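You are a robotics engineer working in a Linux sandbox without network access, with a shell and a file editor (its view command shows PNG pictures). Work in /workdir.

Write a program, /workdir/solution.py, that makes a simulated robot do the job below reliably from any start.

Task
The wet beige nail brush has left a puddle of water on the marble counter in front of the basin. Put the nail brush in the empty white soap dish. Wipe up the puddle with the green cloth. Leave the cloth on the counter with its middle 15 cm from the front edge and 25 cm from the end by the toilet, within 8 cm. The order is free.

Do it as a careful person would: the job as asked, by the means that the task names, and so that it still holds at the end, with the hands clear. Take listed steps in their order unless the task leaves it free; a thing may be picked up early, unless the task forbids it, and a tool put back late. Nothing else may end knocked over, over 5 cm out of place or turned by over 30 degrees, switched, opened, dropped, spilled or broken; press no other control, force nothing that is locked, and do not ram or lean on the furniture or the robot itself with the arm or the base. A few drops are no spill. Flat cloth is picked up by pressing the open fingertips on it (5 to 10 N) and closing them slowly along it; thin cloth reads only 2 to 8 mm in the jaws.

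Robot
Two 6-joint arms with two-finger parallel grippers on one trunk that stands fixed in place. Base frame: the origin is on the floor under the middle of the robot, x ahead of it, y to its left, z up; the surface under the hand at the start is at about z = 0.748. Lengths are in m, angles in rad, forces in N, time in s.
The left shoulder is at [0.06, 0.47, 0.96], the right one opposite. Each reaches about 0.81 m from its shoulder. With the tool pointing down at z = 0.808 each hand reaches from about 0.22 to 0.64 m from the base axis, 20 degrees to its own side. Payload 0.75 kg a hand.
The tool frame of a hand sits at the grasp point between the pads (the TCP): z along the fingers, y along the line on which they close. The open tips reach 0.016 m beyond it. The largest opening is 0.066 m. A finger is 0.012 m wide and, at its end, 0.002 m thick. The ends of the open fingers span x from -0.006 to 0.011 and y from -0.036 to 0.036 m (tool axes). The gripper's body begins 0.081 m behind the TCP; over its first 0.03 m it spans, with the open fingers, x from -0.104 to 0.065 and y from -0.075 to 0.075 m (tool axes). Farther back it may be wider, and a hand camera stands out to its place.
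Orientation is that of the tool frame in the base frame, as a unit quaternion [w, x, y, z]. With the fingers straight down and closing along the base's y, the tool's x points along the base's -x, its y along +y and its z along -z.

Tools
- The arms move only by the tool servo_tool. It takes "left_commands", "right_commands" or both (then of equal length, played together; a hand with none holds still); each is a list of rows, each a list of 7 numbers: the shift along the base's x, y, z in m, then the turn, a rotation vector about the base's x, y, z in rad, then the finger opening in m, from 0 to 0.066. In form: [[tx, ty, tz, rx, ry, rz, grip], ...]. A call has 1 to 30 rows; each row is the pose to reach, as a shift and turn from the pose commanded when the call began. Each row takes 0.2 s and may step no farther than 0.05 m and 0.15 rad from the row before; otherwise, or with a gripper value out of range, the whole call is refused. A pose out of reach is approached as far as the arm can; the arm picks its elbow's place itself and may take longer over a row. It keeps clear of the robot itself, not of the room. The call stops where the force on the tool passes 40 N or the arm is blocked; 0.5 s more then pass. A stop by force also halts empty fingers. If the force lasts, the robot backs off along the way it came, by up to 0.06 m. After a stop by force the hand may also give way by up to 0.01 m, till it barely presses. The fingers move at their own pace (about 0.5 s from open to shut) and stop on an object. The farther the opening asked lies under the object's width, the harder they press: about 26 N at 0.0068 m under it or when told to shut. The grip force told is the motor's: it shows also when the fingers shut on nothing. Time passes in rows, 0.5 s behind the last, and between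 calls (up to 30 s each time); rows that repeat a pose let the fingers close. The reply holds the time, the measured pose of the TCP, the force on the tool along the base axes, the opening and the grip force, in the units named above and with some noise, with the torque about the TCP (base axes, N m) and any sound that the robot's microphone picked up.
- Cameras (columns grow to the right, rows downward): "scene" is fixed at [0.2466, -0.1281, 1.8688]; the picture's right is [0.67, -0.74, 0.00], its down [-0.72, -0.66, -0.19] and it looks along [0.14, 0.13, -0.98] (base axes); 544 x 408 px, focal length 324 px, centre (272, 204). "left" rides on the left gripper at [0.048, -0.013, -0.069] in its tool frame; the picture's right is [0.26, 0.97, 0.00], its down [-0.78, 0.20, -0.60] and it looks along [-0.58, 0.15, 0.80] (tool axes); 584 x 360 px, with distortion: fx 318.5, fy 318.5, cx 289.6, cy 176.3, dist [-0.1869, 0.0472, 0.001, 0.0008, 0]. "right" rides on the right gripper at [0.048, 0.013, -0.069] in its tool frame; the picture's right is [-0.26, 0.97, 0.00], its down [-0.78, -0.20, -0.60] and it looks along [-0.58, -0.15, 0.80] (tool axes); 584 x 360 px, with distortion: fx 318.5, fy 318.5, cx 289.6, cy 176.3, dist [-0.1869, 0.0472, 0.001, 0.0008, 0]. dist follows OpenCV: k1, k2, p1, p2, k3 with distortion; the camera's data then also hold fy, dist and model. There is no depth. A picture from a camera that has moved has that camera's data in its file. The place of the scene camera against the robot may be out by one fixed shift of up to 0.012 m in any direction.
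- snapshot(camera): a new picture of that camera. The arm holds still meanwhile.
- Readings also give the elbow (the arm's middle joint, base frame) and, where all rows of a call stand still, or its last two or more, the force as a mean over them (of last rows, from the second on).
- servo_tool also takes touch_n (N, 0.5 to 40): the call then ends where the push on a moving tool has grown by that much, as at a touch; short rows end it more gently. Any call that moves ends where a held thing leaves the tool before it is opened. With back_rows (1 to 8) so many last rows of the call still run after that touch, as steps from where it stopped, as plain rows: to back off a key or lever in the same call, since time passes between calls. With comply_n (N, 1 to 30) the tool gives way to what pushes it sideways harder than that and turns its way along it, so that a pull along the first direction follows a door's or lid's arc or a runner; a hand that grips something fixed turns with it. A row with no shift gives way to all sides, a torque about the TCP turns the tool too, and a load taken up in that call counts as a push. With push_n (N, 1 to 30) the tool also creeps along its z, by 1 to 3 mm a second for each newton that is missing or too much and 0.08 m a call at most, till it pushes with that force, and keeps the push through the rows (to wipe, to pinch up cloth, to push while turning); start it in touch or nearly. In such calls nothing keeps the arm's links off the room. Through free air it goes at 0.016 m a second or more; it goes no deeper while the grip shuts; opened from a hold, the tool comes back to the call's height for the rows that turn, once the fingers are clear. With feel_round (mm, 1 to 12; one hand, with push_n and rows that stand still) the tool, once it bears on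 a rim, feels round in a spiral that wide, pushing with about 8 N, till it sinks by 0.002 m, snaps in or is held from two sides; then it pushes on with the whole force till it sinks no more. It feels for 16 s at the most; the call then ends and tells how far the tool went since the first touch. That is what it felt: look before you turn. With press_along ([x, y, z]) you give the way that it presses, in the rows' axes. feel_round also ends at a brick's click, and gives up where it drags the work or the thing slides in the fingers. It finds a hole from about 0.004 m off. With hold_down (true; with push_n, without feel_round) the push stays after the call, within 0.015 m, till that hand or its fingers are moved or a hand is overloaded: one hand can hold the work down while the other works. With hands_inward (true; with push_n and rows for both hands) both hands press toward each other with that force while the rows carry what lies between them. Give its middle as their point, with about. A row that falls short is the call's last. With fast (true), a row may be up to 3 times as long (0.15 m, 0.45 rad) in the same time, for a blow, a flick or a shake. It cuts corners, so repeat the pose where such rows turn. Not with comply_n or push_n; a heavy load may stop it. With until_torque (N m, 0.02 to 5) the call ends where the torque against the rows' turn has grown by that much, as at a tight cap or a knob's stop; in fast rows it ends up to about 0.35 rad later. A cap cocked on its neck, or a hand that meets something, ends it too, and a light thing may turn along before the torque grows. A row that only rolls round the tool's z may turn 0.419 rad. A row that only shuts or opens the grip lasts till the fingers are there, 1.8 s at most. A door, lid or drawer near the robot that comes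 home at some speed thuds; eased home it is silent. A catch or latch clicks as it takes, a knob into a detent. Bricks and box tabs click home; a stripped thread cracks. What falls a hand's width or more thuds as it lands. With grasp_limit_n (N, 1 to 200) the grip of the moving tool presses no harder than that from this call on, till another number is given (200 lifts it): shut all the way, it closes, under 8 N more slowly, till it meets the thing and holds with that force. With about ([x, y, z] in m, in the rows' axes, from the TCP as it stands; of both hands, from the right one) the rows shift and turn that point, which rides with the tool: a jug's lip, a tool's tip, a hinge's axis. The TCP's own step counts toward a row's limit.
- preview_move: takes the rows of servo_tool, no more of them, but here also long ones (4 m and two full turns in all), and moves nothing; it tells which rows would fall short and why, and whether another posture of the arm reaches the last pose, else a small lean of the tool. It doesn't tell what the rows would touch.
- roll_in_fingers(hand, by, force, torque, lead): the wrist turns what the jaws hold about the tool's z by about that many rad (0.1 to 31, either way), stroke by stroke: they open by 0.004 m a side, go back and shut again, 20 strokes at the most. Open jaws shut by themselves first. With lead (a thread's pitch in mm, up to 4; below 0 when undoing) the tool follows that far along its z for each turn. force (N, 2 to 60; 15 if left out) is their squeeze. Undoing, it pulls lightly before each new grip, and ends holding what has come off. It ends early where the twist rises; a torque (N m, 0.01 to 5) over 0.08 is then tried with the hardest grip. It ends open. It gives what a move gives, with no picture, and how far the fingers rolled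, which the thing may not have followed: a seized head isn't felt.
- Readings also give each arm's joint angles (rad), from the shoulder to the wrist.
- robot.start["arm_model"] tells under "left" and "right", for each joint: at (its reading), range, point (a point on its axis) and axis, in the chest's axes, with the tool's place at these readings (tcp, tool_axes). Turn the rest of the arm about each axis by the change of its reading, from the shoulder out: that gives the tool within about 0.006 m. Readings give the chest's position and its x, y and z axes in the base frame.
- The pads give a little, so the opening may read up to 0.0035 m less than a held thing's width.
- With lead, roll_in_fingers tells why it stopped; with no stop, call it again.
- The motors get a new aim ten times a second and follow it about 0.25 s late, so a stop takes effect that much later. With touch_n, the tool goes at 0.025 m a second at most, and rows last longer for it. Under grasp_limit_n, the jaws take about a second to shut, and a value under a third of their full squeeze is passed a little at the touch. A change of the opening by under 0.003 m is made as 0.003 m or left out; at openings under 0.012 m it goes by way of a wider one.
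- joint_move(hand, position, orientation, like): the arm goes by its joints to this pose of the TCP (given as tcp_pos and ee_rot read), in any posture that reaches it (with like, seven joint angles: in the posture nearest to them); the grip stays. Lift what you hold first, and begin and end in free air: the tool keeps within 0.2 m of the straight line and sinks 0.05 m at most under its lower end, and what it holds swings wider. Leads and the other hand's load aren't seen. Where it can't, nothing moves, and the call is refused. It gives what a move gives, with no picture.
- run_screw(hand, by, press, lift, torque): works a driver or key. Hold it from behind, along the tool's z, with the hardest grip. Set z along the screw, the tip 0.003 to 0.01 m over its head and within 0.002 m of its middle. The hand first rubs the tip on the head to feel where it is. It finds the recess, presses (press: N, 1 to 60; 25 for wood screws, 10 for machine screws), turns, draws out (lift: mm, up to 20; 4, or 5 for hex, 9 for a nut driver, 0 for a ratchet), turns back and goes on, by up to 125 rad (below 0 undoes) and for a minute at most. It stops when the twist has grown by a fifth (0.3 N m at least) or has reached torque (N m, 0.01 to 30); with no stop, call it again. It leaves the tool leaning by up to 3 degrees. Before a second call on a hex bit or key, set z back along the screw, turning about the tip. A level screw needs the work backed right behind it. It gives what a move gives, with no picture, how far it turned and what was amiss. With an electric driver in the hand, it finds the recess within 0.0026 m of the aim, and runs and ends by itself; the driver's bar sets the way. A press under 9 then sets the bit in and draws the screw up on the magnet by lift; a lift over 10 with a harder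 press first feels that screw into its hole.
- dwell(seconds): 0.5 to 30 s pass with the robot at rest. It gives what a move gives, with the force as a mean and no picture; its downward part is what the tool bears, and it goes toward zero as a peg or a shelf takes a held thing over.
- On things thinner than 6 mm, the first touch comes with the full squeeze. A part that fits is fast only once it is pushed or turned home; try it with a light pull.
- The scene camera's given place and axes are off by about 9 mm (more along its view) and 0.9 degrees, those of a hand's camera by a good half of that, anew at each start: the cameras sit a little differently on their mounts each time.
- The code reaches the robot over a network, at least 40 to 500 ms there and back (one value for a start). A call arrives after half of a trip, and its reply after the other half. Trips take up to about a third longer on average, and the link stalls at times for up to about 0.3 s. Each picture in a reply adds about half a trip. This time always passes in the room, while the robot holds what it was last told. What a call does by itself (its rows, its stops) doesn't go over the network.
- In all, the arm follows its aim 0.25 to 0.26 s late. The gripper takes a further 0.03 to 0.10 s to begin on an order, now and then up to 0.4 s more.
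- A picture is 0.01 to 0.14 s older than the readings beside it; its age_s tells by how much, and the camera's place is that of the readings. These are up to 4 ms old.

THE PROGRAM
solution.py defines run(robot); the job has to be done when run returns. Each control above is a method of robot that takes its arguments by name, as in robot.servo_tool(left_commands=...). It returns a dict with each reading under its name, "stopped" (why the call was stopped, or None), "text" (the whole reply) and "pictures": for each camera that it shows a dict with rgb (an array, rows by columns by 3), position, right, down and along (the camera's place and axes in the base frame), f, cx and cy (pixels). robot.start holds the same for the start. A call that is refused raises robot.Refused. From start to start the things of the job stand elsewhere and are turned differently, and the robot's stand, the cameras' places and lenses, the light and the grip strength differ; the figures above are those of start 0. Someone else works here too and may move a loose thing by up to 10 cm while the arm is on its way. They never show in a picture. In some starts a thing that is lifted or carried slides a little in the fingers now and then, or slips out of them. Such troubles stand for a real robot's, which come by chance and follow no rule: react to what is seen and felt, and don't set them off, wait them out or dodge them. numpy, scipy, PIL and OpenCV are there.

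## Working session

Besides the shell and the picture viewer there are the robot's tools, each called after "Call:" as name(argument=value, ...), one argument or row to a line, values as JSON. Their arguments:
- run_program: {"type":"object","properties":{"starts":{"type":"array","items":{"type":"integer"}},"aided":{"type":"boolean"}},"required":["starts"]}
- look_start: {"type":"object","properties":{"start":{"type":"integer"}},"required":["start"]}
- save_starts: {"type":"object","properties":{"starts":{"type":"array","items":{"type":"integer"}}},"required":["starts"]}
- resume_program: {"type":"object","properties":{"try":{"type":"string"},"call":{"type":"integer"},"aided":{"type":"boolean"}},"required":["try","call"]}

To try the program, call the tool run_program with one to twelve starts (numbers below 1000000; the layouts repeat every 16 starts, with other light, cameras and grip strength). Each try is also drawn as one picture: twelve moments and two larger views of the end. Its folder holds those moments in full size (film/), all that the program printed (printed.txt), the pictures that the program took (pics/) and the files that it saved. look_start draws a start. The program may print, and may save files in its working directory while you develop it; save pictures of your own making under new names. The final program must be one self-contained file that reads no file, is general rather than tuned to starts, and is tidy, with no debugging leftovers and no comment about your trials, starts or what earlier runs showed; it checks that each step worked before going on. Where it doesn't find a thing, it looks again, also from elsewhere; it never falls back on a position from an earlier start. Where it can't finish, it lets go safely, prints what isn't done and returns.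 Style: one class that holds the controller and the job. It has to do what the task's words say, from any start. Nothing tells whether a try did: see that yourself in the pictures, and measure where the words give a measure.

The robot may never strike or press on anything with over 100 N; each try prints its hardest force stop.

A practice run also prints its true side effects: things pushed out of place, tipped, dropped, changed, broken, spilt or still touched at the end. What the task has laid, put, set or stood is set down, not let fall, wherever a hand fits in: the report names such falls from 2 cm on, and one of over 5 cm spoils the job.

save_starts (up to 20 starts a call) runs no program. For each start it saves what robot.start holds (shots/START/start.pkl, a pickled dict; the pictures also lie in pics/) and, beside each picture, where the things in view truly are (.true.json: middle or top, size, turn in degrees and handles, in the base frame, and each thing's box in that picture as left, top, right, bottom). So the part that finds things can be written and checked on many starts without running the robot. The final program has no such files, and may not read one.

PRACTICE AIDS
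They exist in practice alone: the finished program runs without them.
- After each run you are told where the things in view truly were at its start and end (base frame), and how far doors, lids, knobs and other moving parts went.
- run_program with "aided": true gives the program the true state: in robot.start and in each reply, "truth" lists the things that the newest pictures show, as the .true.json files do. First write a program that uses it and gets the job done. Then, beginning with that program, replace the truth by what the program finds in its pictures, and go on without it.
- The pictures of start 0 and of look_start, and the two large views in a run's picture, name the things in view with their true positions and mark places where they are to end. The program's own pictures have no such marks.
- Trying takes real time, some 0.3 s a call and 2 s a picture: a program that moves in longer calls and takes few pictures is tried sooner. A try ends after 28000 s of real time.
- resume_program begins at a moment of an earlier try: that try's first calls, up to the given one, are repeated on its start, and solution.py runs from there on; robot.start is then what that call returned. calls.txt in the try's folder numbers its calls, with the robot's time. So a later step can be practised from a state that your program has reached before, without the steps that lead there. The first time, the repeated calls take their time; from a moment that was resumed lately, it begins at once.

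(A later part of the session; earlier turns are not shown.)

```bash
cd /workdir && wc core.py && cat core.py
```

```text
  796  4657 39229 core.py
"""Puts the nail brush in the soap dish, wipes up the puddle and leaves the cloth at its place.

A tool pose is a position and (yaw, pitch, roll): all zero is straight down and closing along y,
and a positive pitch points the fingers forward. A thing's pose is (x, y, yaw); a box is
(least x, greatest x, least y, greatest y). All is in the base frame unless it says otherwise.
"""
from itertools import product

import cv2
import numpy as np
from scipy.spatial.transform import Rotation

UP = np.array([0.0, 0.0, 1.0])
COUNTER_Z = 0.748
WORK_AREA = (0.19, 0.62, -0.62, 0.35)
CLOTH_AREA = (0.17, 0.82, -0.40, 0.62)
STRIP_DEPTH = 0.27                    # of the counter in front of the basin
FROM_FRONT, FROM_END = 0.15, 0.25     # where the cloth is to end

# Outlines: size, corner radius, height over the counter, the tint that sets them off from it,
# and how clearly the part in sight has to show.
BRUSH = dict(name="nail brush", length=0.095, width=0.036, corner=0.012, height=0.030, tint="red", clarity=0.45)
DISH = dict(name="soap dish", length=0.125, width=0.090, corner=0.024, height=0.024, tint="blue", clarity=0.6)
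DISH_FLOOR = 0.009
CARRY_Z = COUNTER_Z + 0.078           # the held brush just clears the dish's rim
CLOTH_CARRY_Z = COUNTER_Z + 0.135     # the hanging cloth clears the tray's rim

HANDS = ("left", "right")
SHOULDER = {"left": np.array([0.06, 0.47, 0.96]), "right": np.array([0.06, -0.47, 0.96])}
PARK = {"left": (0.30, 0.52, 1.0), "right": (0.30, -0.64, 1.0)}
STAND_X, STAND_Z = 0.187, 0.830       # front and top of the robot's stand, with a margin
OPEN = 0.066
# In tool axes: points on the gripper's hull, the outline of the open +y finger as the hand's
# camera sees it, and the places that this camera may have against its nominal one.
HULL = np.array([(x * (0.010 + 0.3 * back), y * (0.040 + 0.38 * back), -back)
                 for x, y, back in product((-1, 1), (-1, 1), np.linspace(-0.016, 0.081, 25))]
                + list(product((-0.104, 0.075), (-0.04, 0.04), (-0.07,))))
FINGER = np.array([[0.0152, 0.0499, -0.014], [0.0107, 0.0326, 0.016],
                   [-0.0001, 0.0330, 0.016], [-0.0092, 0.0350, -0.014]])
MOUNT_SHIFTS = np.array(list(product(np.arange(-0.015, 0.0151, 0.001), repeat=3)))


# ---------------------------------------------------------------- geometry

def wrap(angle, period=2 * np.pi):
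    return (angle + period / 2) % period - period / 2


def level_axes(yaw):
    return Rotation.from_euler("z", yaw).as_matrix()


def tool_axes(yaw, pitch, roll):
    return Rotation.from_euler("ZYX", [yaw, -pitch, roll]).as_matrix() * [-1, 1, -1]


def bearing(hand, point):
    return np.arctan2(point[1] - SHOULDER[hand][1], point[0] - SHOULDER[hand][0])


def apart(a, b):
    return np.hypot(a[0] - b[0], a[1] - b[1])


def around(point, radius):
    return point[0] - radius, point[0] + radius, point[1] - radius, point[1] + radius


def fits(hand, position, angles):
    """Whether the wrist is within easy reach and the gripper clear of the robot's stand."""
    axes = tool_axes(*angles)
    stretch = np.linalg.norm(position - 0.2 * axes[:, 2] - SHOULDER[hand])
    hull = position + HULL @ axes.T
    return 0.16 < stretch < 0.572 and np.all((hull[:, 0] > STAND_X) | (hull[:, 2] > STAND_Z))


def outline(thing, count=36):
    """Evenly spaced points on a thing's outline and their outward normals, in its own axes."""
    half = np.array([thing["length"], thing["width"]]) / 2 - thing["corner"]
    turn = (np.arange(65) + 0.5) * np.pi / 32
    ring = np.stack([np.cos(turn), np.sin(turn)], -1)
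    ring = np.sign(ring) * half + thing["corner"] * ring
    way = np.r_[0, np.cumsum(np.linalg.norm(np.diff(ring, axis=0), axis=1))]
    at = np.linspace(0, way[-1], count, endpoint=False)
    points = np.stack([np.interp(at, way, ring[:, i]) for i in (0, 1)], -1)
    normals = points - np.clip(points, -half, half)
    return points, normals / np.linalg.norm(normals, axis=1, keepdims=True)


def brush_top(pose, raised=0.0):
    return np.array([pose[0], pose[1], COUNTER_Z + BRUSH["height"] + raised])


def brush_body():
    """Points just round the brush, in its own axes, from the middle of its top."""
    return np.array([(*point, z) for point in 1.05 * outline(BRUSH)[0] for z in (-BRUSH["height"], 0.002)])


# ---------------------------------------------------------------- pictures

def project(picture, points):
    offset = points - picture["position"]
    depth = np.maximum(offset @ picture["along"], 1e-3)
    x, y = (np.clip(offset @ picture[axis] / depth, -1.6, 1.6) for axis in ("right", "down"))
    k1, k2, p1, p2, k3 = picture.get("dist", (0, 0, 0, 0, 0))
    r2 = x * x + y * y
    gain = 1 + r2 * (k1 + r2 * (k2 + r2 * k3))
    u = x * gain + 2 * p1 * x * y + p2 * (r2 + 2 * x * x)
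    v = y * gain + 2 * p2 * x * y + p1 * (r2 + 2 * y * y)
    return np.stack([picture["cx"] + picture["f"] * u,
                     picture["cy"] + picture.get("fy", picture["f"]) * v], -1).astype(np.float32)


def sample(image, pixels):
    return cv2.remap(image, pixels, None, cv2.INTER_LINEAR, borderMode=cv2.BORDER_CONSTANT)


def silhouette(picture, points):
    return [cv2.convexHull(np.int32(project(picture, points)))]


def finger_outline(side, gap, stretch=1.0):
    corners = FINGER.copy()
    corners[[0, 3]] = corners[[1, 2]] + stretch * (corners[[0, 3]] - corners[[1, 2]])
    corners[:, 1] = side * (corners[:, 1] - (OPEN - gap) / 2)
    return np.concatenate([np.linspace(a, b, 8, endpoint=False) for a, b in zip(corners, corners[1:])])


def mount_votes(picture, tcp, axes):
    """For each of MOUNT_SHIFTS, how well the open fingers' outline then meets their dark edges."""
    light = np.log(cv2.GaussianBlur(picture["rgb"].astype(np.float32).mean(2), (0, 0), 1.2) + 8)
    votes = 0
    for side in (-1, 1):
        points = tcp + finger_outline(side, OPEN) @ axes.T
        along = np.gradient(project(picture, points), axis=0)
        outward = along[:, ::-1] * np.float32([-side, side]) / np.linalg.norm(along, axis=1, keepdims=True)
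        pixels = project(picture, points - (MOUNT_SHIFTS @ axes.T)[:, None])
        step = sample(light, pixels + 2.5 * outward) - sample(light, pixels - 2.5 * outward)
        votes = votes + np.tanh(step / 0.5).mean(1)
    return votes


def free_view(picture, tcp, axes, gap, load):
    """1 where a hand's picture looks past the fingers and their load (points in tool axes), else 0."""
    hidden = np.zeros(picture["rgb"].shape[:2], np.uint8)
    for side in (-1, 1):
        edge = project(picture, tcp + finger_outline(side, gap, 2.2) @ axes.T)
        far = picture["cx"] + side * 900
        cv2.fillPoly(hidden, [np.int32([[far, edge[0, 1]], *edge, [edge[-1, 0], 900], [far, 900]])], 1)
    if load is not None:
        cv2.fillPoly(hidden, silhouette(picture, tcp + load @ axes.T), 1)
    _, parts = cv2.connectedComponents(1 - cv2.dilate(hidden, np.ones((11, 11))))
    return np.float32((parts > 0) & np.isin(parts, parts[0]))


def plan_view(picture, z, box, cell, blur):
    """The picture laid on a level plane (rows along x): tints and light as logarithms, NaN where unseen."""
    x, y = np.meshgrid(np.arange(box[0], box[1], cell), np.arange(box[2], box[3], cell), indexing="ij")
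    pixels = project(picture, np.stack([x, y, np.full_like(x, z)], -1))
    seen = sample(picture["free"], pixels) > 0.99
    rgb = sample(cv2.GaussianBlur(picture["rgb"].astype(np.float32), (0, 0), 0.7), pixels) * seen[..., None]
    weight = np.where(seen, cv2.GaussianBlur(np.float32(seen), (0, 0), blur / cell), np.nan)
    r, g, b = np.log(cv2.GaussianBlur(rgb, (0, 0), blur / cell) / weight[..., None] + 4).transpose(2, 0, 1)
    return dict(x=x, y=y, cell=cell, seen=seen, red=r - g, blue=b - (r + g) / 2, light=(r + g + b) / 3)


def is_cloth(view):
    return (view["red"] < -0.3) & (view["blue"] < 0.3)


def match(picture, thing, box, yaws, cell, raised=0.0):
    """The best pose of a thing's outline in box, and the shares of it that show and that are in sight.

    The surroundings of coloured cloths count as unseen, and what is nearly black is no part of a thing.
    """
    pad = int((thing["length"] / 2 + 0.015) / cell) + 2
    wider = np.add(box, pad * cell * np.array([-1, 1, -1, 1]))
    view = plan_view(picture, COUNTER_Z + thing["height"] + raised, wider, cell, 0.8 * cell)
    cloths = cv2.dilate(np.uint8(view["red"] < -0.2), np.ones((int(0.033 / cell) | 1,) * 2))
    outside = np.where(cloths, np.nan, view[thing["tint"]])
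    inside = outside - 9 * (view["light"] < np.log(np.median(picture["rgb"]) + 4) - 1.25)
    blur = max(0.002 + cell, 2.2 * (picture["position"][2] - COUNTER_Z) / picture["f"])
    rows, columns = np.subtract(outside.shape, 2 * pad)
    points, normals = outline(thing)
    found = []
    for yaw in yaws:
        inner, outer = (np.rint((points + reach * normals) @ level_axes(yaw)[:2, :2].T / cell).astype(int) + pad
                        for reach in (-blur, blur))
        steps = np.array([inside[a:a + rows, b:b + columns] - outside[c:c + rows, d:d + columns]
                          for (a, b), (c, d) in zip(inner, outer)])
        shown, sight = np.tanh(np.fmax(steps, 0) / 0.12).mean(0), np.isfinite(steps).mean(0)
        merit = cv2.GaussianBlur(shown - 0.4 * sight, (0, 0), 1.0)
        i, j = np.unravel_index(np.argmax(merit), merit.shape)
        pose = np.array([view["x"][i + pad, 0], view["y"][0, j + pad], yaw])
        found.append((merit[i, j], pose, shown[i, j], sight[i, j]))
    return max(found, key=lambda entry: entry[0])[1:]


def locate(picture, thing, box, raised=0.0, least=0.33, yaws=np.radians(np.arange(0, 180, 10))):
    """The pose of the brush or the dish, or None unless the least share of its outline shows."""
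    pose, _, _ = match(picture, thing, box, yaws, 0.003, raised)
    yaws = pose[2] + np.radians(np.arange(-9, 10, 1.5))
    pose, shown, sight = match(picture, thing, around(pose, 0.008), yaws, 0.001, raised)
    return pose if shown > max(least, thing["clarity"] * sight) else None


def locate_dish_under(picture, brush):
    body = brush_top(brush, DISH_FLOOR) + brush_body() @ level_axes(brush[2]).T
    free = cv2.fillPoly(picture["free"].copy(), silhouette(picture, body), 0)
    return locate(dict(picture, free=free), DISH, around(brush, 0.05))


def lies_in(picture, brush, dish, slack):
    """Whether the brush lies flat in the dish. An end that rests on the rim makes it look longer."""
    matches = (match(picture, dict(BRUSH, length=length), around(brush, 0.015), brush[2:], 0.001, DISH_FLOOR)
               for length in BRUSH["length"] + 0.007 * np.arange(4))
    middle = max(matches, key=lambda entry: entry[1])[0]
    along, across = np.abs((middle[:2] - dish[:2]) @ level_axes(dish[2])[:2, :2])
    swing = BRUSH["length"] / 2 * abs(np.sin(brush[2] - dish[2]))
    return along < 0.0115 + slack and across + swing < 0.018 + slack


def patches(view, mask, least_area):
    """The (x, y) points of each connected patch of mask that lies wholly in the view, the largest first."""
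    count, labels = cv2.connectedComponents(np.uint8(mask))
    cut = set(labels[[0, -1]].ravel()) | set(labels[:, [0, -1]].ravel())
    found = [np.c_[view["x"][labels == n], view["y"][labels == n]] for n in range(1, count) if n not in cut]
    return sorted((p for p in found if len(p) * view["cell"] ** 2 > least_area), key=len, reverse=True)


def locate_cloth(picture, box):
    view = plan_view(picture, COUNTER_Z + 0.02, box, 0.002, 0.002)
    found = patches(view, is_cloth(view), 0.002)
    return found[0].mean(0) if found else None


def wetness(view, dish, suspect=None):
    """How much bluer each cell is than dry marble is there in that light; NaN on other things.

    The dry marble's tint is fitted to the view, leaving out the suspect place and whatever stands out.
    """
    place = view["x"], view["y"]
    covered = is_cloth(view) | ~view["seen"] | (dish is not None and apart(place, dish) < 0.085)
    covered = cv2.dilate(np.uint8(covered), np.ones((13, 13))) > 0
    trusted = dry = ~covered & (suspect is None or apart(place, suspect) > 0.055)
    tint = np.where(covered, np.nan, view["blue"] - 1.5 * view["red"])
    if trusted.mean() < 0.1:
        return tint * np.nan
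    x, y, light = (view[name] - view[name][trusted].mean() for name in ("x", "y", "light"))
    terms = np.stack([np.ones_like(x), x, y, x * x, x * y, y * y, light, light * x, light * y], -1)
    damping = np.diag([0, 0, 0, 0, 0, 0, 0.04, 0.004, 0.004]) ** 2 + 1e-12 * np.eye(9)
    for _ in range(4):
        used = terms[dry]
        rest = tint - terms @ np.linalg.solve(used.T @ used + len(used) * damping, used.T @ tint[dry])
        dry = trusted & (np.abs(rest) < 3.7 * np.median(np.abs(rest[dry])) + 0.005)
    return rest


def locate_puddle(picture, box, dish, suspect=None):
    view = plan_view(picture, COUNTER_Z, box, 0.002, 0.004)
    found = patches(view, wetness(view, dish, suspect) > 0.09, 0.001)
    return found[0] if found else None


def locate_drops(picture, puddle, dish):
    """The points of what is left of a puddle, or None."""
    view = plan_view(picture, COUNTER_Z, around(puddle.mean(0), 0.11), 0.001, 0.002)
    found = [drop for drop in patches(view, wetness(view, dish, puddle.mean(0)) > 0.11, 0.00002)
             if apart(puddle.T, drop.mean(0)).min() < 0.035]
    return np.concatenate(found) if found else None


def first_peak(places, strengths, least):
    above = np.flatnonzero(strengths > least)
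    return places[above[0] + np.argmax(strengths[above[0]:above[0] + 8])] if above.size else np.nan


def lower_quartile(values, least_count):
    """Of each column; zero where too few of its cells were seen."""
    return np.nanpercentile(np.where(np.isfinite(values).sum(0) < least_count, 0, values), 25, axis=0)


def locate_corner(picture):
    """x of the counter's front edge and y of its left end: the first long, sharp lines from within."""
    view = plan_view(picture, COUNTER_Z, (0.22, 0.54, 0.30, 0.72), 0.002, 0.0015)
    colour = np.stack([view["light"], 2 * view["blue"], 2 * view["red"]], -1)
    colour = np.mean([colour[i:i - 8:4] for i in range(8)], axis=0)
    sharp = np.linalg.norm(colour[:, 8:-4] - colour[:, 4:-8] - (colour[:, 12:] - colour[:, :-12]) / 3, axis=-1)
    lines = [[np.roll(row, round(slant * (i - len(sharp) / 2))) for i, row in enumerate(sharp)]
             for slant in np.linspace(-0.24, 0.24, 9)]
    strength = np.max([lower_quartile(np.array(line), 12) for line in lines], axis=0)
    end = first_peak(view["y"][0, 6:-6], strength, 0.065)
    if np.isnan(end):
        return np.nan, np.nan
    view = plan_view(picture, COUNTER_Z, (0.10, 0.32, end - 0.22, end - 0.015), 0.002, 0.002)
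    blue = view["blue"][::-1].T
    return first_peak(view["x"][::-1, 0][3:-3], lower_quartile(blue[:, 6:] - blue[:, :-6], 30), 0.045), end


class Job:
    """The arms' controller and the job. A step that can't be finished raises RuntimeError."""
< truncated lines 304-490 >
...):
            pose = self.tool_pose(hand, brush_top(brush, raised), brush[2])
            if pose is None:
                return None
            position, angles = pose
            along, across, height, turn = self.miss(hand, position, angles)
            slack = 1.7 if height < 0.02 else 1.0
            if from_afar:
                self.travel(hand, position + tool_axes(*angles) @ [0.05, 0, -0.11], angles, tolerance=0.025)
            elif along > 0.01 * slack or across > 0.007 * slack or turn > 0.1 * slack:
                self.travel(hand, position + 0.04 * UP, angles, step=0.02, tolerance=0.006)
            elif self.tcp(hand)[2] > position[2] + 0.004:
                self.move(hand, np.r_[self.tcp(hand)[:2], position[2]], step=0.008, tolerance=0.003, touch_n=22)
                if self.bears(hand):        # a finger has come down on something: start anew and grip higher
                    raised, from_afar = raised + 0.012, True
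                    continue
            else:
                return self.lift_brush(hand, brush_top(brush, raised))
            if raised and not from_afar:    # from close by, a brush that leans on the rim seems to lie elsewhere
                continue
            seen = locate(self.look(hand), BRUSH, around(brush, 0.11), raised)
            if seen is None and from_afar:
                return None
            from_afar = seen is None or apart(seen, brush) > 0.04
            brush = brush if seen is None else seen
        return None

    def lift_brush(self, hand, top):
        """Closes and lifts. The hold tells the hand's pitch and its place against the middle of the brush's top."""
        self.set_grip(hand, 0.0)
        yaw, pitch, _ = self.angles(hand)
        slide, _, above = (self.tcp(hand) - top) @ level_axes(yaw)
        self.load[hand] = (brush_body() - [slide, 0, above]) @ tool_axes(0, pitch, 0)
        if self.holds_brush(hand):
            self.rise(hand, CARRY_Z)
        if self.holds_brush(hand):
            return dict(top=top, pitch=pitch, slide=slide, above=above)
        self.let_go(hand)
        return None

    def carry(self, hand, position, angles, **options):
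        """Takes the brush along low over the counter; False if it is no longer held."""
        self.rise(hand, CARRY_Z)
        self.move(hand, np.r_[position[:2], CARRY_Z], angles, step=0.025, **options)
        return self.holds_brush(hand)

    def pose_to_lay(self, hand, hold, place):
        centre = brush_top(place, self.raised(place)) + hold["above"] * UP
        pose = self.tool_pose(hand, centre, place[2], hold["pitch"], [hold["slide"]])
        if pose is None:
            raise RuntimeError("the place for the nail brush is out of reach")
        return pose

    def hover(self, hand, hold, place):
        """Brings the brush over a place, a little short as the arm stretches when it presses; False if it fell."""
        position, angles = self.pose_to_lay(hand, hold, place)
        if self.carry(hand, position, angles):
            over = position + level_axes(bearing(hand, position)) @ [-0.004, 0, 0.018]
            self.move(hand, over, angles, step=0.01, tolerance=0.003, tries=4)
        return self.holds_brush(hand)

    def set_down(self, hand):
        """Lowers the brush till it rests and lets go; False if it was no longer held."""
        if self.holds_brush(hand):
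            self.press_down(hand)
        held = self.holds_brush(hand)
        self.let_go(hand)
        return held

    def lay_brush(self, hand, hold, place):
        if self.holds_brush(hand):
            self.hover(hand, hold, place)
        self.set_down(hand)

    def side_view(self, hand, position, angles):
        """A place beside position from which most of the dish's rim shows past the held brush."""
        picture = self.look(hand)
        rim = outline(DISH)[0] @ level_axes(self.dish[2])[:, :2].T + [*self.dish[:2], COUNTER_Z + DISH["height"]]

        def merit(place):
            points = self.tcp(hand) + (rim - place) @ tool_axes(*angles) @ self.axes(hand).T
            in_sight = sample(picture["free"], project(picture, points[None])).mean()
            return in_sight - apart(place, position) - 0.3 * apart(place, self.tcp(hand))

        places = (np.array([position[0] + dx, position[1] + dy, CARRY_Z])
                  for dx, dy in product(np.arange(-0.1, 0.101, 0.02), repeat=2))
        return max((p for p in places if p[0] > STAND_X + 0.06 and fits(hand, p, angles)), key=merit, default=position)

    def dish_from_beside(self, hand):
        """The dish as the loaded hand sees it, else as the scene camera does, or None."""
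        yaws = self.dish[2] + np.radians(np.arange(-30, 31, 10))
        seen = locate(self.look(hand), DISH, around(self.dish, 0.11), least=0.12, yaws=yaws)
        return locate(self.look("scene"), DISH, WORK_AREA) if seen is None else seen

    def dish_below(self, hand, dish):
        """Whether the rim, as far as it shows past the held brush, is where it was seen."""
        _, shown, sight = match(self.look(hand), DISH, around(dish, 0.008), dish[2] + np.radians([-4, 0, 4]), 0.001)
        return shown > max(0.04, DISH["clarity"] * sight)

    def put_in_dish(self, hand, hold):
        """Finds the dish from beside it and sets the brush down there; False if it ended elsewhere or fell."""
        for _ in range(4):
            position, angles = self.pose_to_lay(hand, hold, self.dish)
            held = self.carry(hand, self.side_view(hand, position, angles), angles, tolerance=0.008)
            seen = self.dish_from_beside(hand) if held else None
            if seen is None:
                break
            if apart(seen, self.dish) > 0.035:
                self.dish = seen
            elif self.hover(hand, hold, seen) and self.dish_below(hand, seen):
                return self.set_down(hand)
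            if not self.holds_brush(hand):
                break
        self.lay_brush(hand, hold, self.free_place(hand))
        return False

    def free_place(self, hand):
        """A place for the brush near the robot's middle, away from the dish."""
        places = [np.array([x, y, 0.0]) for y, x in product((0.02, -0.04, -0.10, -0.16), (0.27, 0.35))]
        return max((place for place in places if self.tool_pose(hand, brush_top(place), 0.0)),
                   key=lambda place: min(apart(place, self.dish), 0.14))

    def settle_brush(self, hand):
        """Whether the brush lies well in the dish, after shifting it there if it rests on the side."""
        for attempt in range(3):
            picture = self.look_at(hand, self.dish, self.heading(hand, self.dish))
            brush = locate(picture, BRUSH, around(self.dish, 0.05), DISH_FLOOR)
            dish = None if brush is None else locate_dish_under(picture, brush)
            if dish is None:
                return False
            self.dish = dish
            if lies_in(picture, brush, dish, 0.012 if attempt == 2 else 0.0):
                return True
            hold = self.take_brush(hand, brush) if attempt < 2 else None
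            if hold is None:
                return False
            self.lay_brush(hand, hold, np.r_[hold["top"][:2] + dish[:2] - brush[:2], dish[2]])
        return False

    def stow_brush(self):
        """The right hand puts the brush in the dish; the left first brings it over if it lies too far."""
        for attempt in range(8):
            self.dish = self.find(DISH, use_scene=attempt != 5)
            brush = self.find(BRUSH, use_scene=attempt != 3)
            hand = "right" if self.tool_pose("right", brush_top(brush), brush[2]) else "left"
            hold = self.take_brush(hand, brush)
            if hold and hand == "left":
                self.lay_brush(hand, hold, self.free_place(hand))
            elif hold and self.put_in_dish(hand, hold) and self.settle_brush(hand):
                return
        raise RuntimeError("the nail brush wouldn't go in the dish")

    def check_brush(self):
        if apart(self.find(BRUSH), self.find(DISH)) > 0.035:
            self.stow_brush()

    # ------------------------------------------------------------ the cloth and the puddle

    def holds_cloth(self):
        return self.grip["left"] == 0 and self.gap("left") > 0.0015

    def find_cloth(self):
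        cloth = self.search("green cloth", lambda picture: locate_cloth(picture, CLOTH_AREA))
        seen = locate_cloth(self.look_at("left", cloth, height=0.16), around(cloth, 0.2))
        return cloth if seen is None else seen

    def measure_counter(self):
        """Finds the corner by the toilet as the median of three views that show it, else of all."""
        self.park()
        corners = []
        for place, yaw in ((0.35, 0.43), 2.0), ((0.32, 0.42), 2.4), ((0.33, 0.48), 2.2), ((0.33, 0.38), 2.2):
            corners.append(locate_corner(self.look_at("left", place, yaw, height=0.18)))
            if np.isfinite(corners).sum(0).min() >= 3:
                break
        else:
            self.park()
            corners.append(locate_corner(self.look("scene")))
        if np.isnan(corners).all(0).any():
            raise RuntimeError("the counter's edges weren't found")
        self.corner = np.nanmedian(corners, axis=0)

    def pinch(self, cloth):
        """Presses the open fingertips on the cloth and closes them along it; False if that caught too little."""
        point = np.r_[cloth, COUNTER_Z + 0.02]
        pose = self.tool_pose("left", point, bearing("left", point), slides=-0.012 * np.arange(5))
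        if pose is None:
            raise RuntimeError("the green cloth is out of reach")
        self.travel("left", pose[0] + 0.055 * UP, pose[1], tolerance=0.008)
        under = plan_view(self.look("left"), point[2], around(self.tcp("left"), 0.02), 0.002, 0.002)
        if is_cloth(under).sum() < 0.6 * under["seen"].sum():
            return False
        self.press_down("left", 8)
        self.grip["left"] = 0.0
        for _ in range(3):
            openings = [*np.arange(self.gap("left") - 0.0055, 0, -0.0055), 0, 0, 0]
            if self.press("left", [[0, 0, 0, 0, 0, 0, opening] for opening in openings], 8):
                break
        return self.gap("left") > 0.003

    def take_cloth(self):
        for _ in range(5):
            self.let_go("left")
            if self.pinch(self.find_cloth()):
                self.rise("left", CLOTH_CARRY_Z)
                if self.holds_cloth():
                    return
        raise RuntimeError("the green cloth couldn't be picked up")

    def bring_down(self, place):
        """Carries the hanging cloth past the basin's side and presses it on the counter at a place."""
        way = [(*place, CLOTH_CARRY_Z), (*place, COUNTER_Z + 0.065)]
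        if self.tcp("left")[0] > place[0] + 0.15:
            way.insert(0, (place[0] + 0.05, self.tcp("left")[1], CLOTH_CARRY_Z))
        for position in way:
            if self.holds_cloth():
                self.move("left", np.array(position), (0, 0, 0), step=0.025, tolerance=0.02)
        if self.holds_cloth():
            self.press_down("left")

    def rub(self, places):
        """Draws the pressed cloth through places; False if it is no longer held."""
        if self.tcp("left")[2] > COUNTER_Z + 0.075:
            self.bring_down(places[0])
        for place in places:
            shift = place - self.tcp("left")[:2]
            count = min(int(np.linalg.norm(shift) / 0.015) + 1, 30)
            if self.holds_cloth() and count > 1:
                self.press("left", [[*shift * i / count, 0, 0, 0, 0, 0] for i in range(1, count + 1)], 5)
        return self.holds_cloth()

    def strokes(self, water):
        """To and fro along the counter in lanes over the water, short of the dish, and then aside."""
        low, high = water.min(0), water.max(0)
        middle, half = (low[0] + high[0]) / 2, max((high[0] - low[0]) / 2 - 0.01, 0.012)
        left, right = high[1] + 0.055, low[1] - 0.055
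        if self.dish is not None and abs(self.dish[0] - middle) < 0.17:
            right = max(right, self.dish[1] + 0.15)
        near, far = max(middle - half, STAND_X + 0.08), middle + half
        return np.array([(middle, left), (middle, right), (far, right), (far, left), (near, left), (near, right),
                         (middle, right), (middle, max(left, self.corner[1] - 0.15))])

    def find_puddle(self):
        front, end = self.corner
        strip = (front + 0.04, front + STRIP_DEPTH, -0.3, end - 0.03)
        puddle = self.search("puddle", lambda picture: locate_puddle(picture, strip, self.dish))
        middle = puddle.mean(0)
        seen = locate_puddle(self.look_at("right", middle, height=0.15), around(middle, 0.11), self.dish, middle)
        return puddle if seen is None else seen

    def wipe_up(self):
        water = puddle = self.find_puddle()
        for _ in range(5):
            self.park("right")
            if not self.holds_cloth():
                self.take_cloth()
            if self.rub(self.strokes(water)):
                water = locate_drops(self.look_at("right", puddle.mean(0), height=0.15), puddle, self.dish)
                if water is None:
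                    return
        raise RuntimeError("some water is left")

    def leave_cloth(self):
        goal = self.corner + [FROM_FRONT, -FROM_END]
        self.park("right")
        for attempt in range(4):
            if self.holds_cloth():
                self.rub([goal])
            self.let_go("left")
            off = apart(self.find_cloth(), goal)
            if off < (0.04 if attempt < 3 else 0.06):
                return
            if attempt < 3:
                self.take_cloth()
        raise RuntimeError(f"the cloth lies {off:.2f} m from its place")

    # ------------------------------------------------------------ the job

    def put_down_all(self):
        for hand in HANDS:
            if self.grip[hand] == 0 and self.gap(hand) > 0.0015:
                self.press_down(hand)
            self.let_go(hand)

    def attempt(self, step, aim):
        """Runs a step; where it fails, says what isn't done and why."""
        try:
            step()
            return True
        except (RuntimeError, self.robot.Refused) as trouble:
            print(f"Not done: {aim} ({trouble}).")
            return False

    def withdraw(self):
        self.put_down_all()
        self.park()

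    def run(self):
        stowed = self.attempt(self.stow_brush, "the nail brush in the soap dish")
        self.attempt(self.put_down_all, "the nail brush set down")
        if self.attempt(self.measure_counter, "the puddle wiped up and the cloth laid at its place"):
            self.attempt(self.wipe_up, "the puddle wiped up")
            self.attempt(self.leave_cloth, "the cloth laid at its place")
        if stowed:
            self.attempt(self.check_brush, "the nail brush in the soap dish")
        self.attempt(self.withdraw, "the hands drawn back")


def run(robot):
    Job(robot).run()
```

```bash
cd /workdir && cat devtail.py main_all.py main_brush.py; ls runs | tail -15; head -c 5000 /tmp/sc/slipdish3/out.txt
```

```text
# ================================================================ development logging
import pickle as _pickle, time as _time
_out = open('out.txt', 'w')
_log = []
def say(*a): print(*a, file=_out, flush=True)
def _r(a, n=3): return np.round(np.asarray(a, float), n).tolist()
class Proxy:
    def __init__(s, robot):
        s.r = robot; s.start = robot.start; s.Refused = robot.Refused; s.T = {}; s.last = robot.start; s.take(robot.start); s.n = 0
    def take(s, r):
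        s.T.update({t['name']: t for t in r.get('truth', []) if 'centre' in t})
    def who(s):
        import sys
        f = sys._getframe(2); names = []
        while f and len(names) < 4:
            if 'self' in f.f_locals and isinstance(f.f_locals['self'], Job) and f.f_code.co_name not in ('servo', 'look', 'glide', 'press', '_look2', 'attempt'): names.append(f.f_code.co_name)
            f = f.f_back
        return '<'.join(names[:3])
    def servo_tool(s, **k):
        t0 = _time.time(); r = s.r.servo_tool(**k); s.last = r; s.take(r); s.n += 1
        h = 'left' if 'left_commands' in k else 'right'; rows = k[h + '_commands']
        y, p, ro = Rotation.from_matrix(Rotation.from_quat(np.roll(r[h + '_ee_rot'], -1)).as_matrix() * [-1, 1, -1]).as_euler('ZYX', degrees=True)
        t = {t['name']: t for t in r.get('truth', []) if 'centre' in t}; b = ''
        if 'nail brush' in t and 0.025 < r[h + '_finger_gap'] < 0.05:
            b = 'inhand %s tilt %s' % (_r((np.array(t['nail brush']['centre']) - r[h + '_tcp_pos']) @ level_axes(np.radians(y)) * 1000, 0), t['nail brush']['tilt'])
        if h == 'left' and 'green cloth' in t and r[h + '_finger_gap'] < 0.025:
            c = t['green cloth']; b = 'cloth %s top %s' % (_r((np.array(c['centre']) - r[h + '_tcp_pos']) * 1000, 0), c.get('top_z'))
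        say('%3d %5.1f %s n%-2d d%s -> %s %s F%s gap %.4f %s %s %s [%s] %.0fs' % (s.n, r['time'], h[0], len(rows), _r(rows[-1][:3]), _r(r[h + '_tcp_pos'], 4), [int(y), int(-p), int(ro)], _r(r[h + '_ft_force'], 0), r[h + '_finger_gap'], b,
            (r['stopped'] or '')[:110], 'REACH' if 'out of reach' in r['text'] or 'fell short' in r['text'] else '', s.who(), _time.time() - t0))
        if r.get('sound'): say('      sound', r['sound'])
        return r
    def snapshot(s, **k):
        r = s.r.snapshot(**k); s.take(r); s.n += 1
        say('%3d snap %s #%d [%s]' % (s.n, k['camera'], len(_log), s.who()), [(n[:5], t['centre'], t.get('yaw'), t.get('tilt')) for n, t in s.T.items() if any(u['name'] == n for u in r.get('truth', []))])
        return r
    def __getattr__(s, n): return getattr(s.r, n)
_look = Job.look
def _look2(self, camera):
    p = _look(self, camera); q = dict(p); q['free'] = np.uint8(p['free'])
    _log.append((camera, q, {k: v for k, v in self.reading.items() if k not in ('pictures', 'text')}, dict(self.robot.T), self.robot.who())); return p
Job.look = _look2
_match = match
def match(picture, thing, box, yaws, cell, raised=0.0):
    r = _match(picture, thing, box, yaws, cell, raised)
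    if cell < 0.002: say('      %s %s %d shown %.2f sight %.2f' % ('brush' if thing is BRUSH else 'dish', _r(r[0][:2]), np.degrees(wrap(r[0][2], np.pi)), r[1], r[2]))
    return r
def _wrap(name):
    f = globals()[name]
    def g(*a, **k):
        r = f(*a, **k)
        say('      %s ->' % name, None if r is None else (_r(r) if np.size(r) < 5 else ('n', len(r), _r(np.min(r, 0)), _r(np.max(r, 0)))))
        return r
    globals()[name] = g
for _n in ('locate_cloth', 'locate_puddle', 'locate_corner', 'lies_in', 'locate_drops'):
    if _n in globals(): _wrap(_n)
def run(robot):
    p = Proxy(robot)
    try:
        MAIN(p)
    except Exception:
        import traceback; say(traceback.format_exc()); print(traceback.format_exc()[-300:])
    finally:
        _pickle.dump(_log, open('log.pkl', 'wb'))
def MAIN(p):
    j = Job(p); j.run(); say('corner', j.corner); say('DONE')
def MAIN(p):
    j = Job(p); j.stow_brush(); say('DONE')
016_start80
016_start81
016_start82
017_start101
017_start107
017_start109
017_start83
017_start85
017_start88
017_start91
017_start92
017_start93
017_start94
017_start95
017_start97
  1   2.1 l n8  d[-0.051, 0.292, 0.021] -> [0.3, 0.52, 0.9987] [0, 0, 0] F[0.0, 0.0, 0.0] gap 0.0660    [move<travel<park] 0s
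  2   5.8 r n16 d[0.013, -0.602, -0.047] -> [0.3, -0.64, 0.9935] [0, 0, 0] F[0.0, 0.0, 0.0] gap 0.0660    [move<travel<park] 0s
  3 snap scene #0 [search<find<stow_brush] []
      dish [0.394, -0.239] 82 shown 0.99 sight 1.00
  4 snap scene #1 [search<find<stow_brush] []
      brush [0.364, 0.041] -27 shown 0.94 sight 1.00
  5   9.9 r n18 d[0.012, 0.689, -0.087] -> [0.312, 0.0491, 0.9068] [-27, 0, 8] F[0.0, 0.0, 0.0] gap 0.0660    [move<travel<take_brush] 0s
  6 snap right #2 [take_brush<stow_brush<run] []
      brush [0.364, 0.041] -27 shown 0.94 sight 1.00
  7  11.6 r n6  d[0.052, -0.008, -0.089] -> [0.364, 0.041, 0.8176] [-27, 0, 8] F[0.0, 0.0, 0.0] gap 0.0660    [move<travel<take_brush] 0s
  8 snap right #3 [take_brush<stow_brush<run] []
      brush [0.364, 0.041] -25 shown 0.78 sight 0.83
  9  13.1 r n5  d[0.0, 0.0, -0.04] -> [0.364, 0.041, 0.778] [-27, 0, 8] F[0.0, 0.0, 0.0] gap 0.0660    [move<take_brush<stow_brush] 0s
 10 snap right #4 [take_brush<stow_brush<run] []
      brush [0.364, 0.041] -25 shown 0.76 sight 0.81
 11  13.8 r n1  d[0.0, 0.0, 0.0] -> [0.364, 0.041, 0.778] [-27, 0, 8] F[0.0, 0.0, 0.0] gap 0.0350    [set_grip<lift_brush<take_brush] 0s
 12  14.9 r n3  d[0.0, 0.0, 0.048] -> [0.364, 0.041, 0.826] [-27, 0, 8] F[0.0, 0.0, 0.0] gap 0.0350    [move<rise<lift_brush] 0s
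 13 snap right #5 [side_view<put_in_dish<stow_brush] []
 14  18.4 r n15 d[-0.07, -0.22, -0.009] -> [0.294, -0.179, 0.8172] [82, 0, 0] F[0.0, 0.0, 0.0] gap 0.0350    [move<carry<put_in_dish] 0s
 15  19.1 r n1  d[0.0, 0.0, 0.009] -> [0.294, -0.179, 0.826] [82, 0, 0] F[0.0, 0.0, 0.0] gap 0.0350    [move<carry<put_in_dish] 0s
 16 snap right #6 [dish_from_beside<put_in_dish<stow_brush] []
      dish [0.393, -0.241] 86 shown 0.44 sight 0.44
 17  20.6 r n5  d[0.099, -0.062, -0.001] -> [0.3534, -0.2162, 0.8255] [84, 0, 0] F[0.0, 0.0, 0.0] gap 0.0000  the held thing left the tool  [move<carry<hover] 0s
 18  21.3 r n1  d[0.0, 0.0, 0.0] -> [0.3534, -0.2162, 0.8255] [84, 0, 0] F[0.0, 0.0, 0.0] gap 0.0400    [set_grip<let_go<set_down] 0s
 19  22.4 r n3  d[0.0, 0.0, 0.04] -> [0.3534, -0.2162, 0.8655] [84, 0, 0] F[0.0, 0.0, 0.0] gap 0.0400    [move<rise<let_go] 0s
 20  23.1 r n1  d[0.0, 0.0, 0.0] -> [0.3534, -0.2162, 0.8655] [84, 0, 0] F[0.0, 0.0, 0.0] gap 0.0660    [set_grip<let_go<set_down] 0s
 21  26.0 r n12 d[-0.053, -0.424, 0.136] -> [0.3, -0.64, 1.002] [0, 0, 0] F[0.0, 0.0, 0.0] gap 0.0660    [move<travel<park] 0s
 22 snap scene #7 [search<find<stow_brush] []
      dish [0.4, -0.239] 83 shown 0.91 sight 1.00
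 23 snap scene #8 [search<find<stow_brush] []
      brush [0.347, -0.222] 85 shown 0.95 sight 1.00
 24  28.7 r n11 d[0.043, 0.368, -0.114] -> [0.3431, -0.2718, 0.8885] [85, 0, 0] F[0.0, 0.0, 0.0] gap 0.0660    [move<travel<take_brush] 0s
 25 snap right #9 [take_brush<stow_brush<run] []
      brush [0.357, -0.208] 84 shown 0.69 sight 1.00
 26  30.2 r n5  d[0.014, 0.064, -0.07] -> [0.357, -0.208, 0.8184] [84, 0, 0] F[0.0, 0.0, 0.0] gap 0.0660    [move<travel<take_brush] 0s
 27 snap right #10 [take_brush<stow_brush<run] []
      brush [0.365, -0.192] 88 shown 0.49 sight 1.00
 28  30.9 r n1  d[0.008, 0.016, -0.0] -> [0.365, -0.192, 0.818] [88, 0, 0] F[0.0, 0.0, 0.0] gap 0.0660    [move<travel<take_brush] 0s
 29 snap right #11 [take_brush<stow_brush<run] []
      brush [0.36, -0.195] 88 shown 0.46 sight 0.78
 30  32.6 r n6  d[0.0, 0.0, -0.04] -> [0.365, -0.192, 0.778] [88, 0, 0] F[0.0, 0.0, 0.0] gap 0.0660    [move<take_brush<stow_brush] 0s
 31 snap right #12 [take_brush<stow_brush<run] []
      brush [0.338, -0.153] 4 shown 0.30 sight 0.61
 32  33.9 r n4  d[0.0, 0.0, 0.08] -> [0.365, -0.192, 0.858] [88, 0, 0] F[0.0, 0.0, 0.0] gap 0.0660    [move<rise<travel] 0s
 33  34.8 r n2  d[-0.006, -0.053, 0.036] -> [0.3587, -0.245, 0.8944] [88, 0, 0] F[0.0, 0.0, 0.0] gap 0.0660    [move<travel<take_brush] 0s
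 34 snap right #13 [take_brush<stow_brush<run] []
      brush [0.354, -0.213] 86 shown 0.70 sight 1.00
 35  36.3 r n5  d[-0.005, 0.032, -0.076] -> [0.354, -0.213, 0.818] [87, 0, 0] F[0.0, 0.0, 0.0] gap 0.0660    [move<travel<take_brush] 0s
 36 snap right #14 [take_brush<stow_brush<run] []
      brush [0.365, -0.19] 88 shown 0.50 sight 1.00
 37  37.2 r n2  d[0.011, 0.023, 0.0] -> [0.365, -0.19, 0.818] [88, 0, 0] F[0.0, 0.0, 0.0] gap 0.0660    [move<travel<take_brush] 0s
 38 snap right #15 [take_brush<stow_brush<run] []
      brush [0.36, -0.196] 88 shown 0.46 sight 0.75
 39  38.9 r n6  d[0.0, 0.0, -0.04] -> [0.365, -0.19, 0.778] [88, 0, 0] F[0.0, 0.0, 0.0] gap 0.0660    [move<take_brush<stow_brush] 0s
 40 snap right #16 [take_brush<stow_brush<run] []
      brush [0.365, -0.183] 84 shown 0.46 sight 0.92
 41  39.6 r n1  d[0.0, 0.0, 0.0] -> [0.365, -0.19, 0.778] [88, 0, 0] F[0.0, 0.0, 0.0] gap 0.0350    [set_grip<lift_brush<take_brush] 0s
 42  40.7 r n3  d[0.0, 0.0, 0.048] -> [0.365, -0.19, 0.826] [88, 0, 0] F[0.0, 0.0, 
```

```bash
cd /workdir && sed -n 298,495p core.py
```

```text
class Job:
    """The arms' controller and the job. A step that can't be finished raises RuntimeError."""

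    def __init__(self, robot):
        self.robot = robot
        self.reading = robot.start
        self.grip = dict.fromkeys(HANDS, OPEN)
        self.load = dict.fromkeys(HANDS)
        self.votes = {hand: mount_votes(robot.start["pictures"][hand], self.tcp(hand), self.axes(hand))
                      for hand in HANDS}
        self.dish = None
        self.corner = None

    # ------------------------------------------------------------ readings and looks

    def tcp(self, hand):
        return np.array(self.reading[hand + "_tcp_pos"])

    def axes(self, hand):
        return Rotation.from_quat(np.roll(self.reading[hand + "_ee_rot"], -1)).as_matrix()

    def angles(self, hand):
        """The yaw is counted from the arm's bearing, as the wrist's last joint turns."""
        yaw, pitch, roll = Rotation.from_matrix(self.axes(hand) * [-1, 1, -1]).as_euler("ZYX")
        toward = bearing(hand, self.tcp(hand))
        return np.array([toward + wrap(yaw - toward), -pitch, roll])

    def gap(self, hand):
        return self.reading[hand + "_finger_gap"]

    def bears(self, hand):
        """Whether something holds the hand up by more than the joints' friction could."""
        return self.reading[hand + "_ft_force"][2] > 19

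    def look(self, camera):
        """A new picture; a hand's is set right by the fingers that show in it."""
        picture = dict(self.robot.snapshot(camera=camera)["pictures"][camera])
        if camera == "scene":
            return dict(picture, free=np.ones(picture["rgb"].shape[:2], np.float32))
        tcp, axes = self.tcp(camera), self.axes(camera)
        if self.gap(camera) > OPEN - 0.002:
            self.votes[camera] += mount_votes(picture, tcp, axes)
        picture["position"] = picture["position"] + axes @ MOUNT_SHIFTS[np.argmax(self.votes[camera])]
        return dict(picture, free=free_view(picture, tcp, axes, self.gap(camera), self.load[camera]))

    def look_at(self, hand, place, yaw=None, height=0.11):
        """A picture from the hand over a place, leaning as little as its reach allows."""
        point = np.array([place[0], place[1], COUNTER_Z + 0.03])
        for pitch in np.arange(0, 0.75, 0.05):
            angles = (bearing(hand, point) if yaw is None else yaw, pitch, 0)
            position = point + tool_axes(*angles) @ [0.45 * height, 0, -height]
            if fits(hand, position, angles):
                break
        self.travel(hand, position, angles)
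        return self.look(hand)

    def search(self, name, find, use_scene=True):
        """What find makes of the scene picture, else of the hands' pictures along the counter."""
        self.park()
        found = find(self.look("scene")) if use_scene else None
        for y, x in product((-0.05, -0.25, -0.45, 0.15, 0.35), (0.32, 0.55)):
            if found is not None:
                break
            hand = "left" if y > 0 else "right"
            self.park("right" if y > 0 else "left")
            found = find(self.look_at(hand, (x, y), height=0.2))
        if found is None:
            raise RuntimeError(f"the {name} wasn't found")
        return found

    # ------------------------------------------------------------ moves

    def servo(self, hand, rows, **options):
        """Plays rows; False if they were stopped."""
        commands = {hand + "_commands": np.array(rows, float).tolist()}
        self.reading = self.robot.servo_tool(**commands, **options)
        return not self.reading["stopped"]

    def droop(self, hand, position):
        """How much too low a long move would end: the arm sags with its reach, and its friction changes sides."""
        outward = apart(position, SHOULDER[hand]) - apart(self.tcp(hand), SHOULDER[hand])
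        held_back = 0.0013 * np.clip(self.reading[hand + "_ft_force"][2], -10, 10)
        return held_back + 0.085 * outward - 0.007 * np.tanh(outward / 0.02) + 0.003

    def glide(self, hand, position, angles, step, **options):
        """Plays the straight way to a pose, a long one in parts; False if it was stopped."""
        for _ in range(4):
            start, back = self.angles(hand), self.axes(hand).T
            shift, turn = position - self.tcp(hand), angles - start
            if np.hypot(*shift[:2]) > 0.05:
                shift[2] += self.droop(hand, position)
            count = int(max(np.linalg.norm(shift) / step, np.abs(turn).sum() / 0.14)) + 1
            rows = [[*share * shift, *Rotation.from_matrix(tool_axes(*start + share * turn) @ back).as_rotvec(),
                     self.grip[hand]] for share in np.arange(1, min(count, 20) + 1) / count]
            if not self.servo(hand, rows, **options) or count <= 20:
                break
        return not self.reading["stopped"]

    def move(self, hand, position, angles=None, step=0.04, tolerance=0.012, tries=3, **options):
        """Goes to a pose, making up for what the soft joints fall short; False if it was stopped."""
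        angles = self.angles(hand) if angles is None else np.array(angles)
        for _ in range(tries):
            if not self.glide(hand, position, angles, step, **options) or self.bears(hand):
                return False
            if np.linalg.norm(position - self.tcp(hand)) < tolerance and np.abs(angles - self.angles(hand)).max() < 0.05:
                break
        return True

    def rise(self, hand, z):
        if self.tcp(hand)[2] < z - 0.008:
            self.move(hand, np.r_[self.tcp(hand)[:2], z], step=0.02, tolerance=0.008)

    def travel(self, hand, position, angles, **options):
        """Goes to a pose through free air, first rising clear of what stands on the counter."""
        self.rise(hand, min(position[2], COUNTER_Z + 0.11))
        return self.move(hand, np.array(position), angles, **options)

    def park(self, *hands):
        for hand in hands or HANDS:
            if np.linalg.norm(self.tcp(hand) - PARK[hand]) > 0.05:
                self.travel(hand, PARK[hand], (0, 0, 0), tolerance=0.04)

    def set_grip(self, hand, opening):
        self.grip[hand] = opening
        self.servo(hand, [[0, 0, 0, 0, 0, 0, opening]])

    def let_go(self, hand):
        """Opens the hand a little where it is, draws it up and opens it fully."""
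        if self.grip[hand] == OPEN:
            return
        self.load[hand] = None
        self.set_grip(hand, min(self.gap(hand) + 0.018, OPEN) if self.gap(hand) > 0.025 else 0.04)
        self.rise(hand, self.tcp(hand)[2] + 0.04)
        self.set_grip(hand, OPEN)

    def press(self, hand, rows, force):
        return self.servo(hand, rows, push_n=force, press_along=[0, 0, -1])

    def press_down(self, hand, force=7):
        """Sinks till the hand bears on something, or is stopped."""
        for _ in range(4):
            before = self.tcp(hand)[2]
            if not self.press(hand, [[0, 0, 0, 0, 0, 0, self.grip[hand]]] * 10, force) or before - self.tcp(hand)[2] < 0.004:
                return

    def tool_pose(self, hand, centre, yaw, level=0.0, slides=(0, 0.008, -0.008, 0.016, -0.016, 0.024, -0.024)):
        """The pose that closes across yaw at centre, or slid along it, and is nearest to the pitch level."""
        toward, now = bearing(hand, centre), self.angles(hand)[0]
        headings = toward + wrap(yaw - toward, np.pi) + np.array([-np.pi, 0, np.pi])
        options = product(headings[np.abs(headings - toward) < 2.4], np.arange(-0.3, 0.51, 0.05),
                          np.arange(-0.25, 0.26, 0.05), slides)

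        def cost(option):
            heading, pitch, roll, slide = option
            return (abs(pitch - level) + 2.5 * abs(roll) + 12 * abs(slide)
                    + 0.1 * abs(heading - toward) + 0.05 * abs(heading - now))

        for *angles, slide in sorted(options, key=cost):
            position = centre + slide * level_axes(angles[0])[:, 0]
            if fits(hand, position, angles):
                return position, angles
        return None

    def heading(self, hand, thing):
        """The yaw along a thing that lies nearest to the hand's present one, within the wrist's range."""
        toward, now = bearing(hand, thing), self.angles(hand)[0]
        yaw = now + wrap(thing[2] - now, np.pi)
        return yaw if abs(yaw - toward) < 2.4 else toward + wrap(thing[2] - toward, np.pi)

    def miss(self, hand, position, angles):
        """How far the hand is from a pose: along its heading, across it, in height and in yaw."""
        return np.abs([*(position - self.tcp(hand)) @ level_axes(angles[0]), angles[0] - self.angles(hand)[0]])

    # ------------------------------------------------------------ the brush

    def raised(self, brush):
        """By how much the hand works higher at a place: over the dish its fingertips stay above the rim."""
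        return DISH_FLOOR + 0.005 if apart(brush, self.dish) < 0.055 else 0.0

    def holds_brush(self, hand):
        return 0.025 < self.gap(hand) < 0.05

    def find(self, thing, use_scene=True):
        return self.search(thing["name"], lambda picture: locate(picture, thing, WORK_AREA), use_scene)

    def take_brush(self, hand, brush):
        """Steers the hand onto the brush, looking after every move, and lifts it. Returns the hold or None."""
        raised, from_afar = self.raised(brush), True
        for _ in range(14):
            pose = self.tool_pose(hand, brush_top(brush, raised), brush[2])
            if pose is None:
                return None
            position, angles = pose
            along, across, height, turn = self.miss(hand, position, angles)
            slack = 1.7 if height < 0.02 else 1.0
            if from_afar:
```

```bash
cd /workdir && cat core.py devtail.py main_all.py > solution.py && cp core.py core_018.py && cat tmp/sumb.py && cat tmp/show.sh
```

```text
# summary of brush runs
import sys,glob,pickle,re,numpy as np
for d in sorted(sum([glob.glob(f'/workdir/runs/{a}_*') for a in sys.argv[1:]],[])):
    t=open(d+'/out.txt').read(); log=pickle.load(open(d+'/log.pkl','rb')); T=log[-1][3]; T0=log[0][3]
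    b,s=T['nail brush'],T.get('soap dish'); o=''
    if s:
        a=np.radians(s['yaw']); e=np.subtract(b['centre'],s['centre'])[:2]
        o='along %3.0f across %3.0f yaw %3.0f z %.3f tilt %s'%(1000*e@[np.cos(a),np.sin(a)],1000*e@[-np.sin(a),np.cos(a)],(b['yaw']-s['yaw']+90)%180-90,b['centre'][2],b['tilt'])
        if 'soap dish' in T0: o+=' dishmoved %.0f'%(1000*np.linalg.norm(np.subtract(s['centre'],T0['soap dish']['centre'])))
    print(d.split('/')[-1],o,'grips',t.count('set_grip<lift_brush'),'surveys',t.count('snap scene'),'stops',re.findall(r'hand\): (.{22})',t),'REACH'*t.count('REACH'),'DONE' if t.strip().endswith('DONE') else 'FAIL', 't',log[-1][2]['time'])
#!/bin/bash
# compact view of a log
sed -E "s/, /,/g; s/_look2<//; s/stopped in row ([0-9]+) \([a-z]+ hand\): (.{30})[^[]*/STOP\1 \2 /; s/\('(top v|tap |white|pop-u|blue )[^)]*\),?//g; s/ +/ /g" "$1/out.txt" | cut -c1-${2:-175}
```

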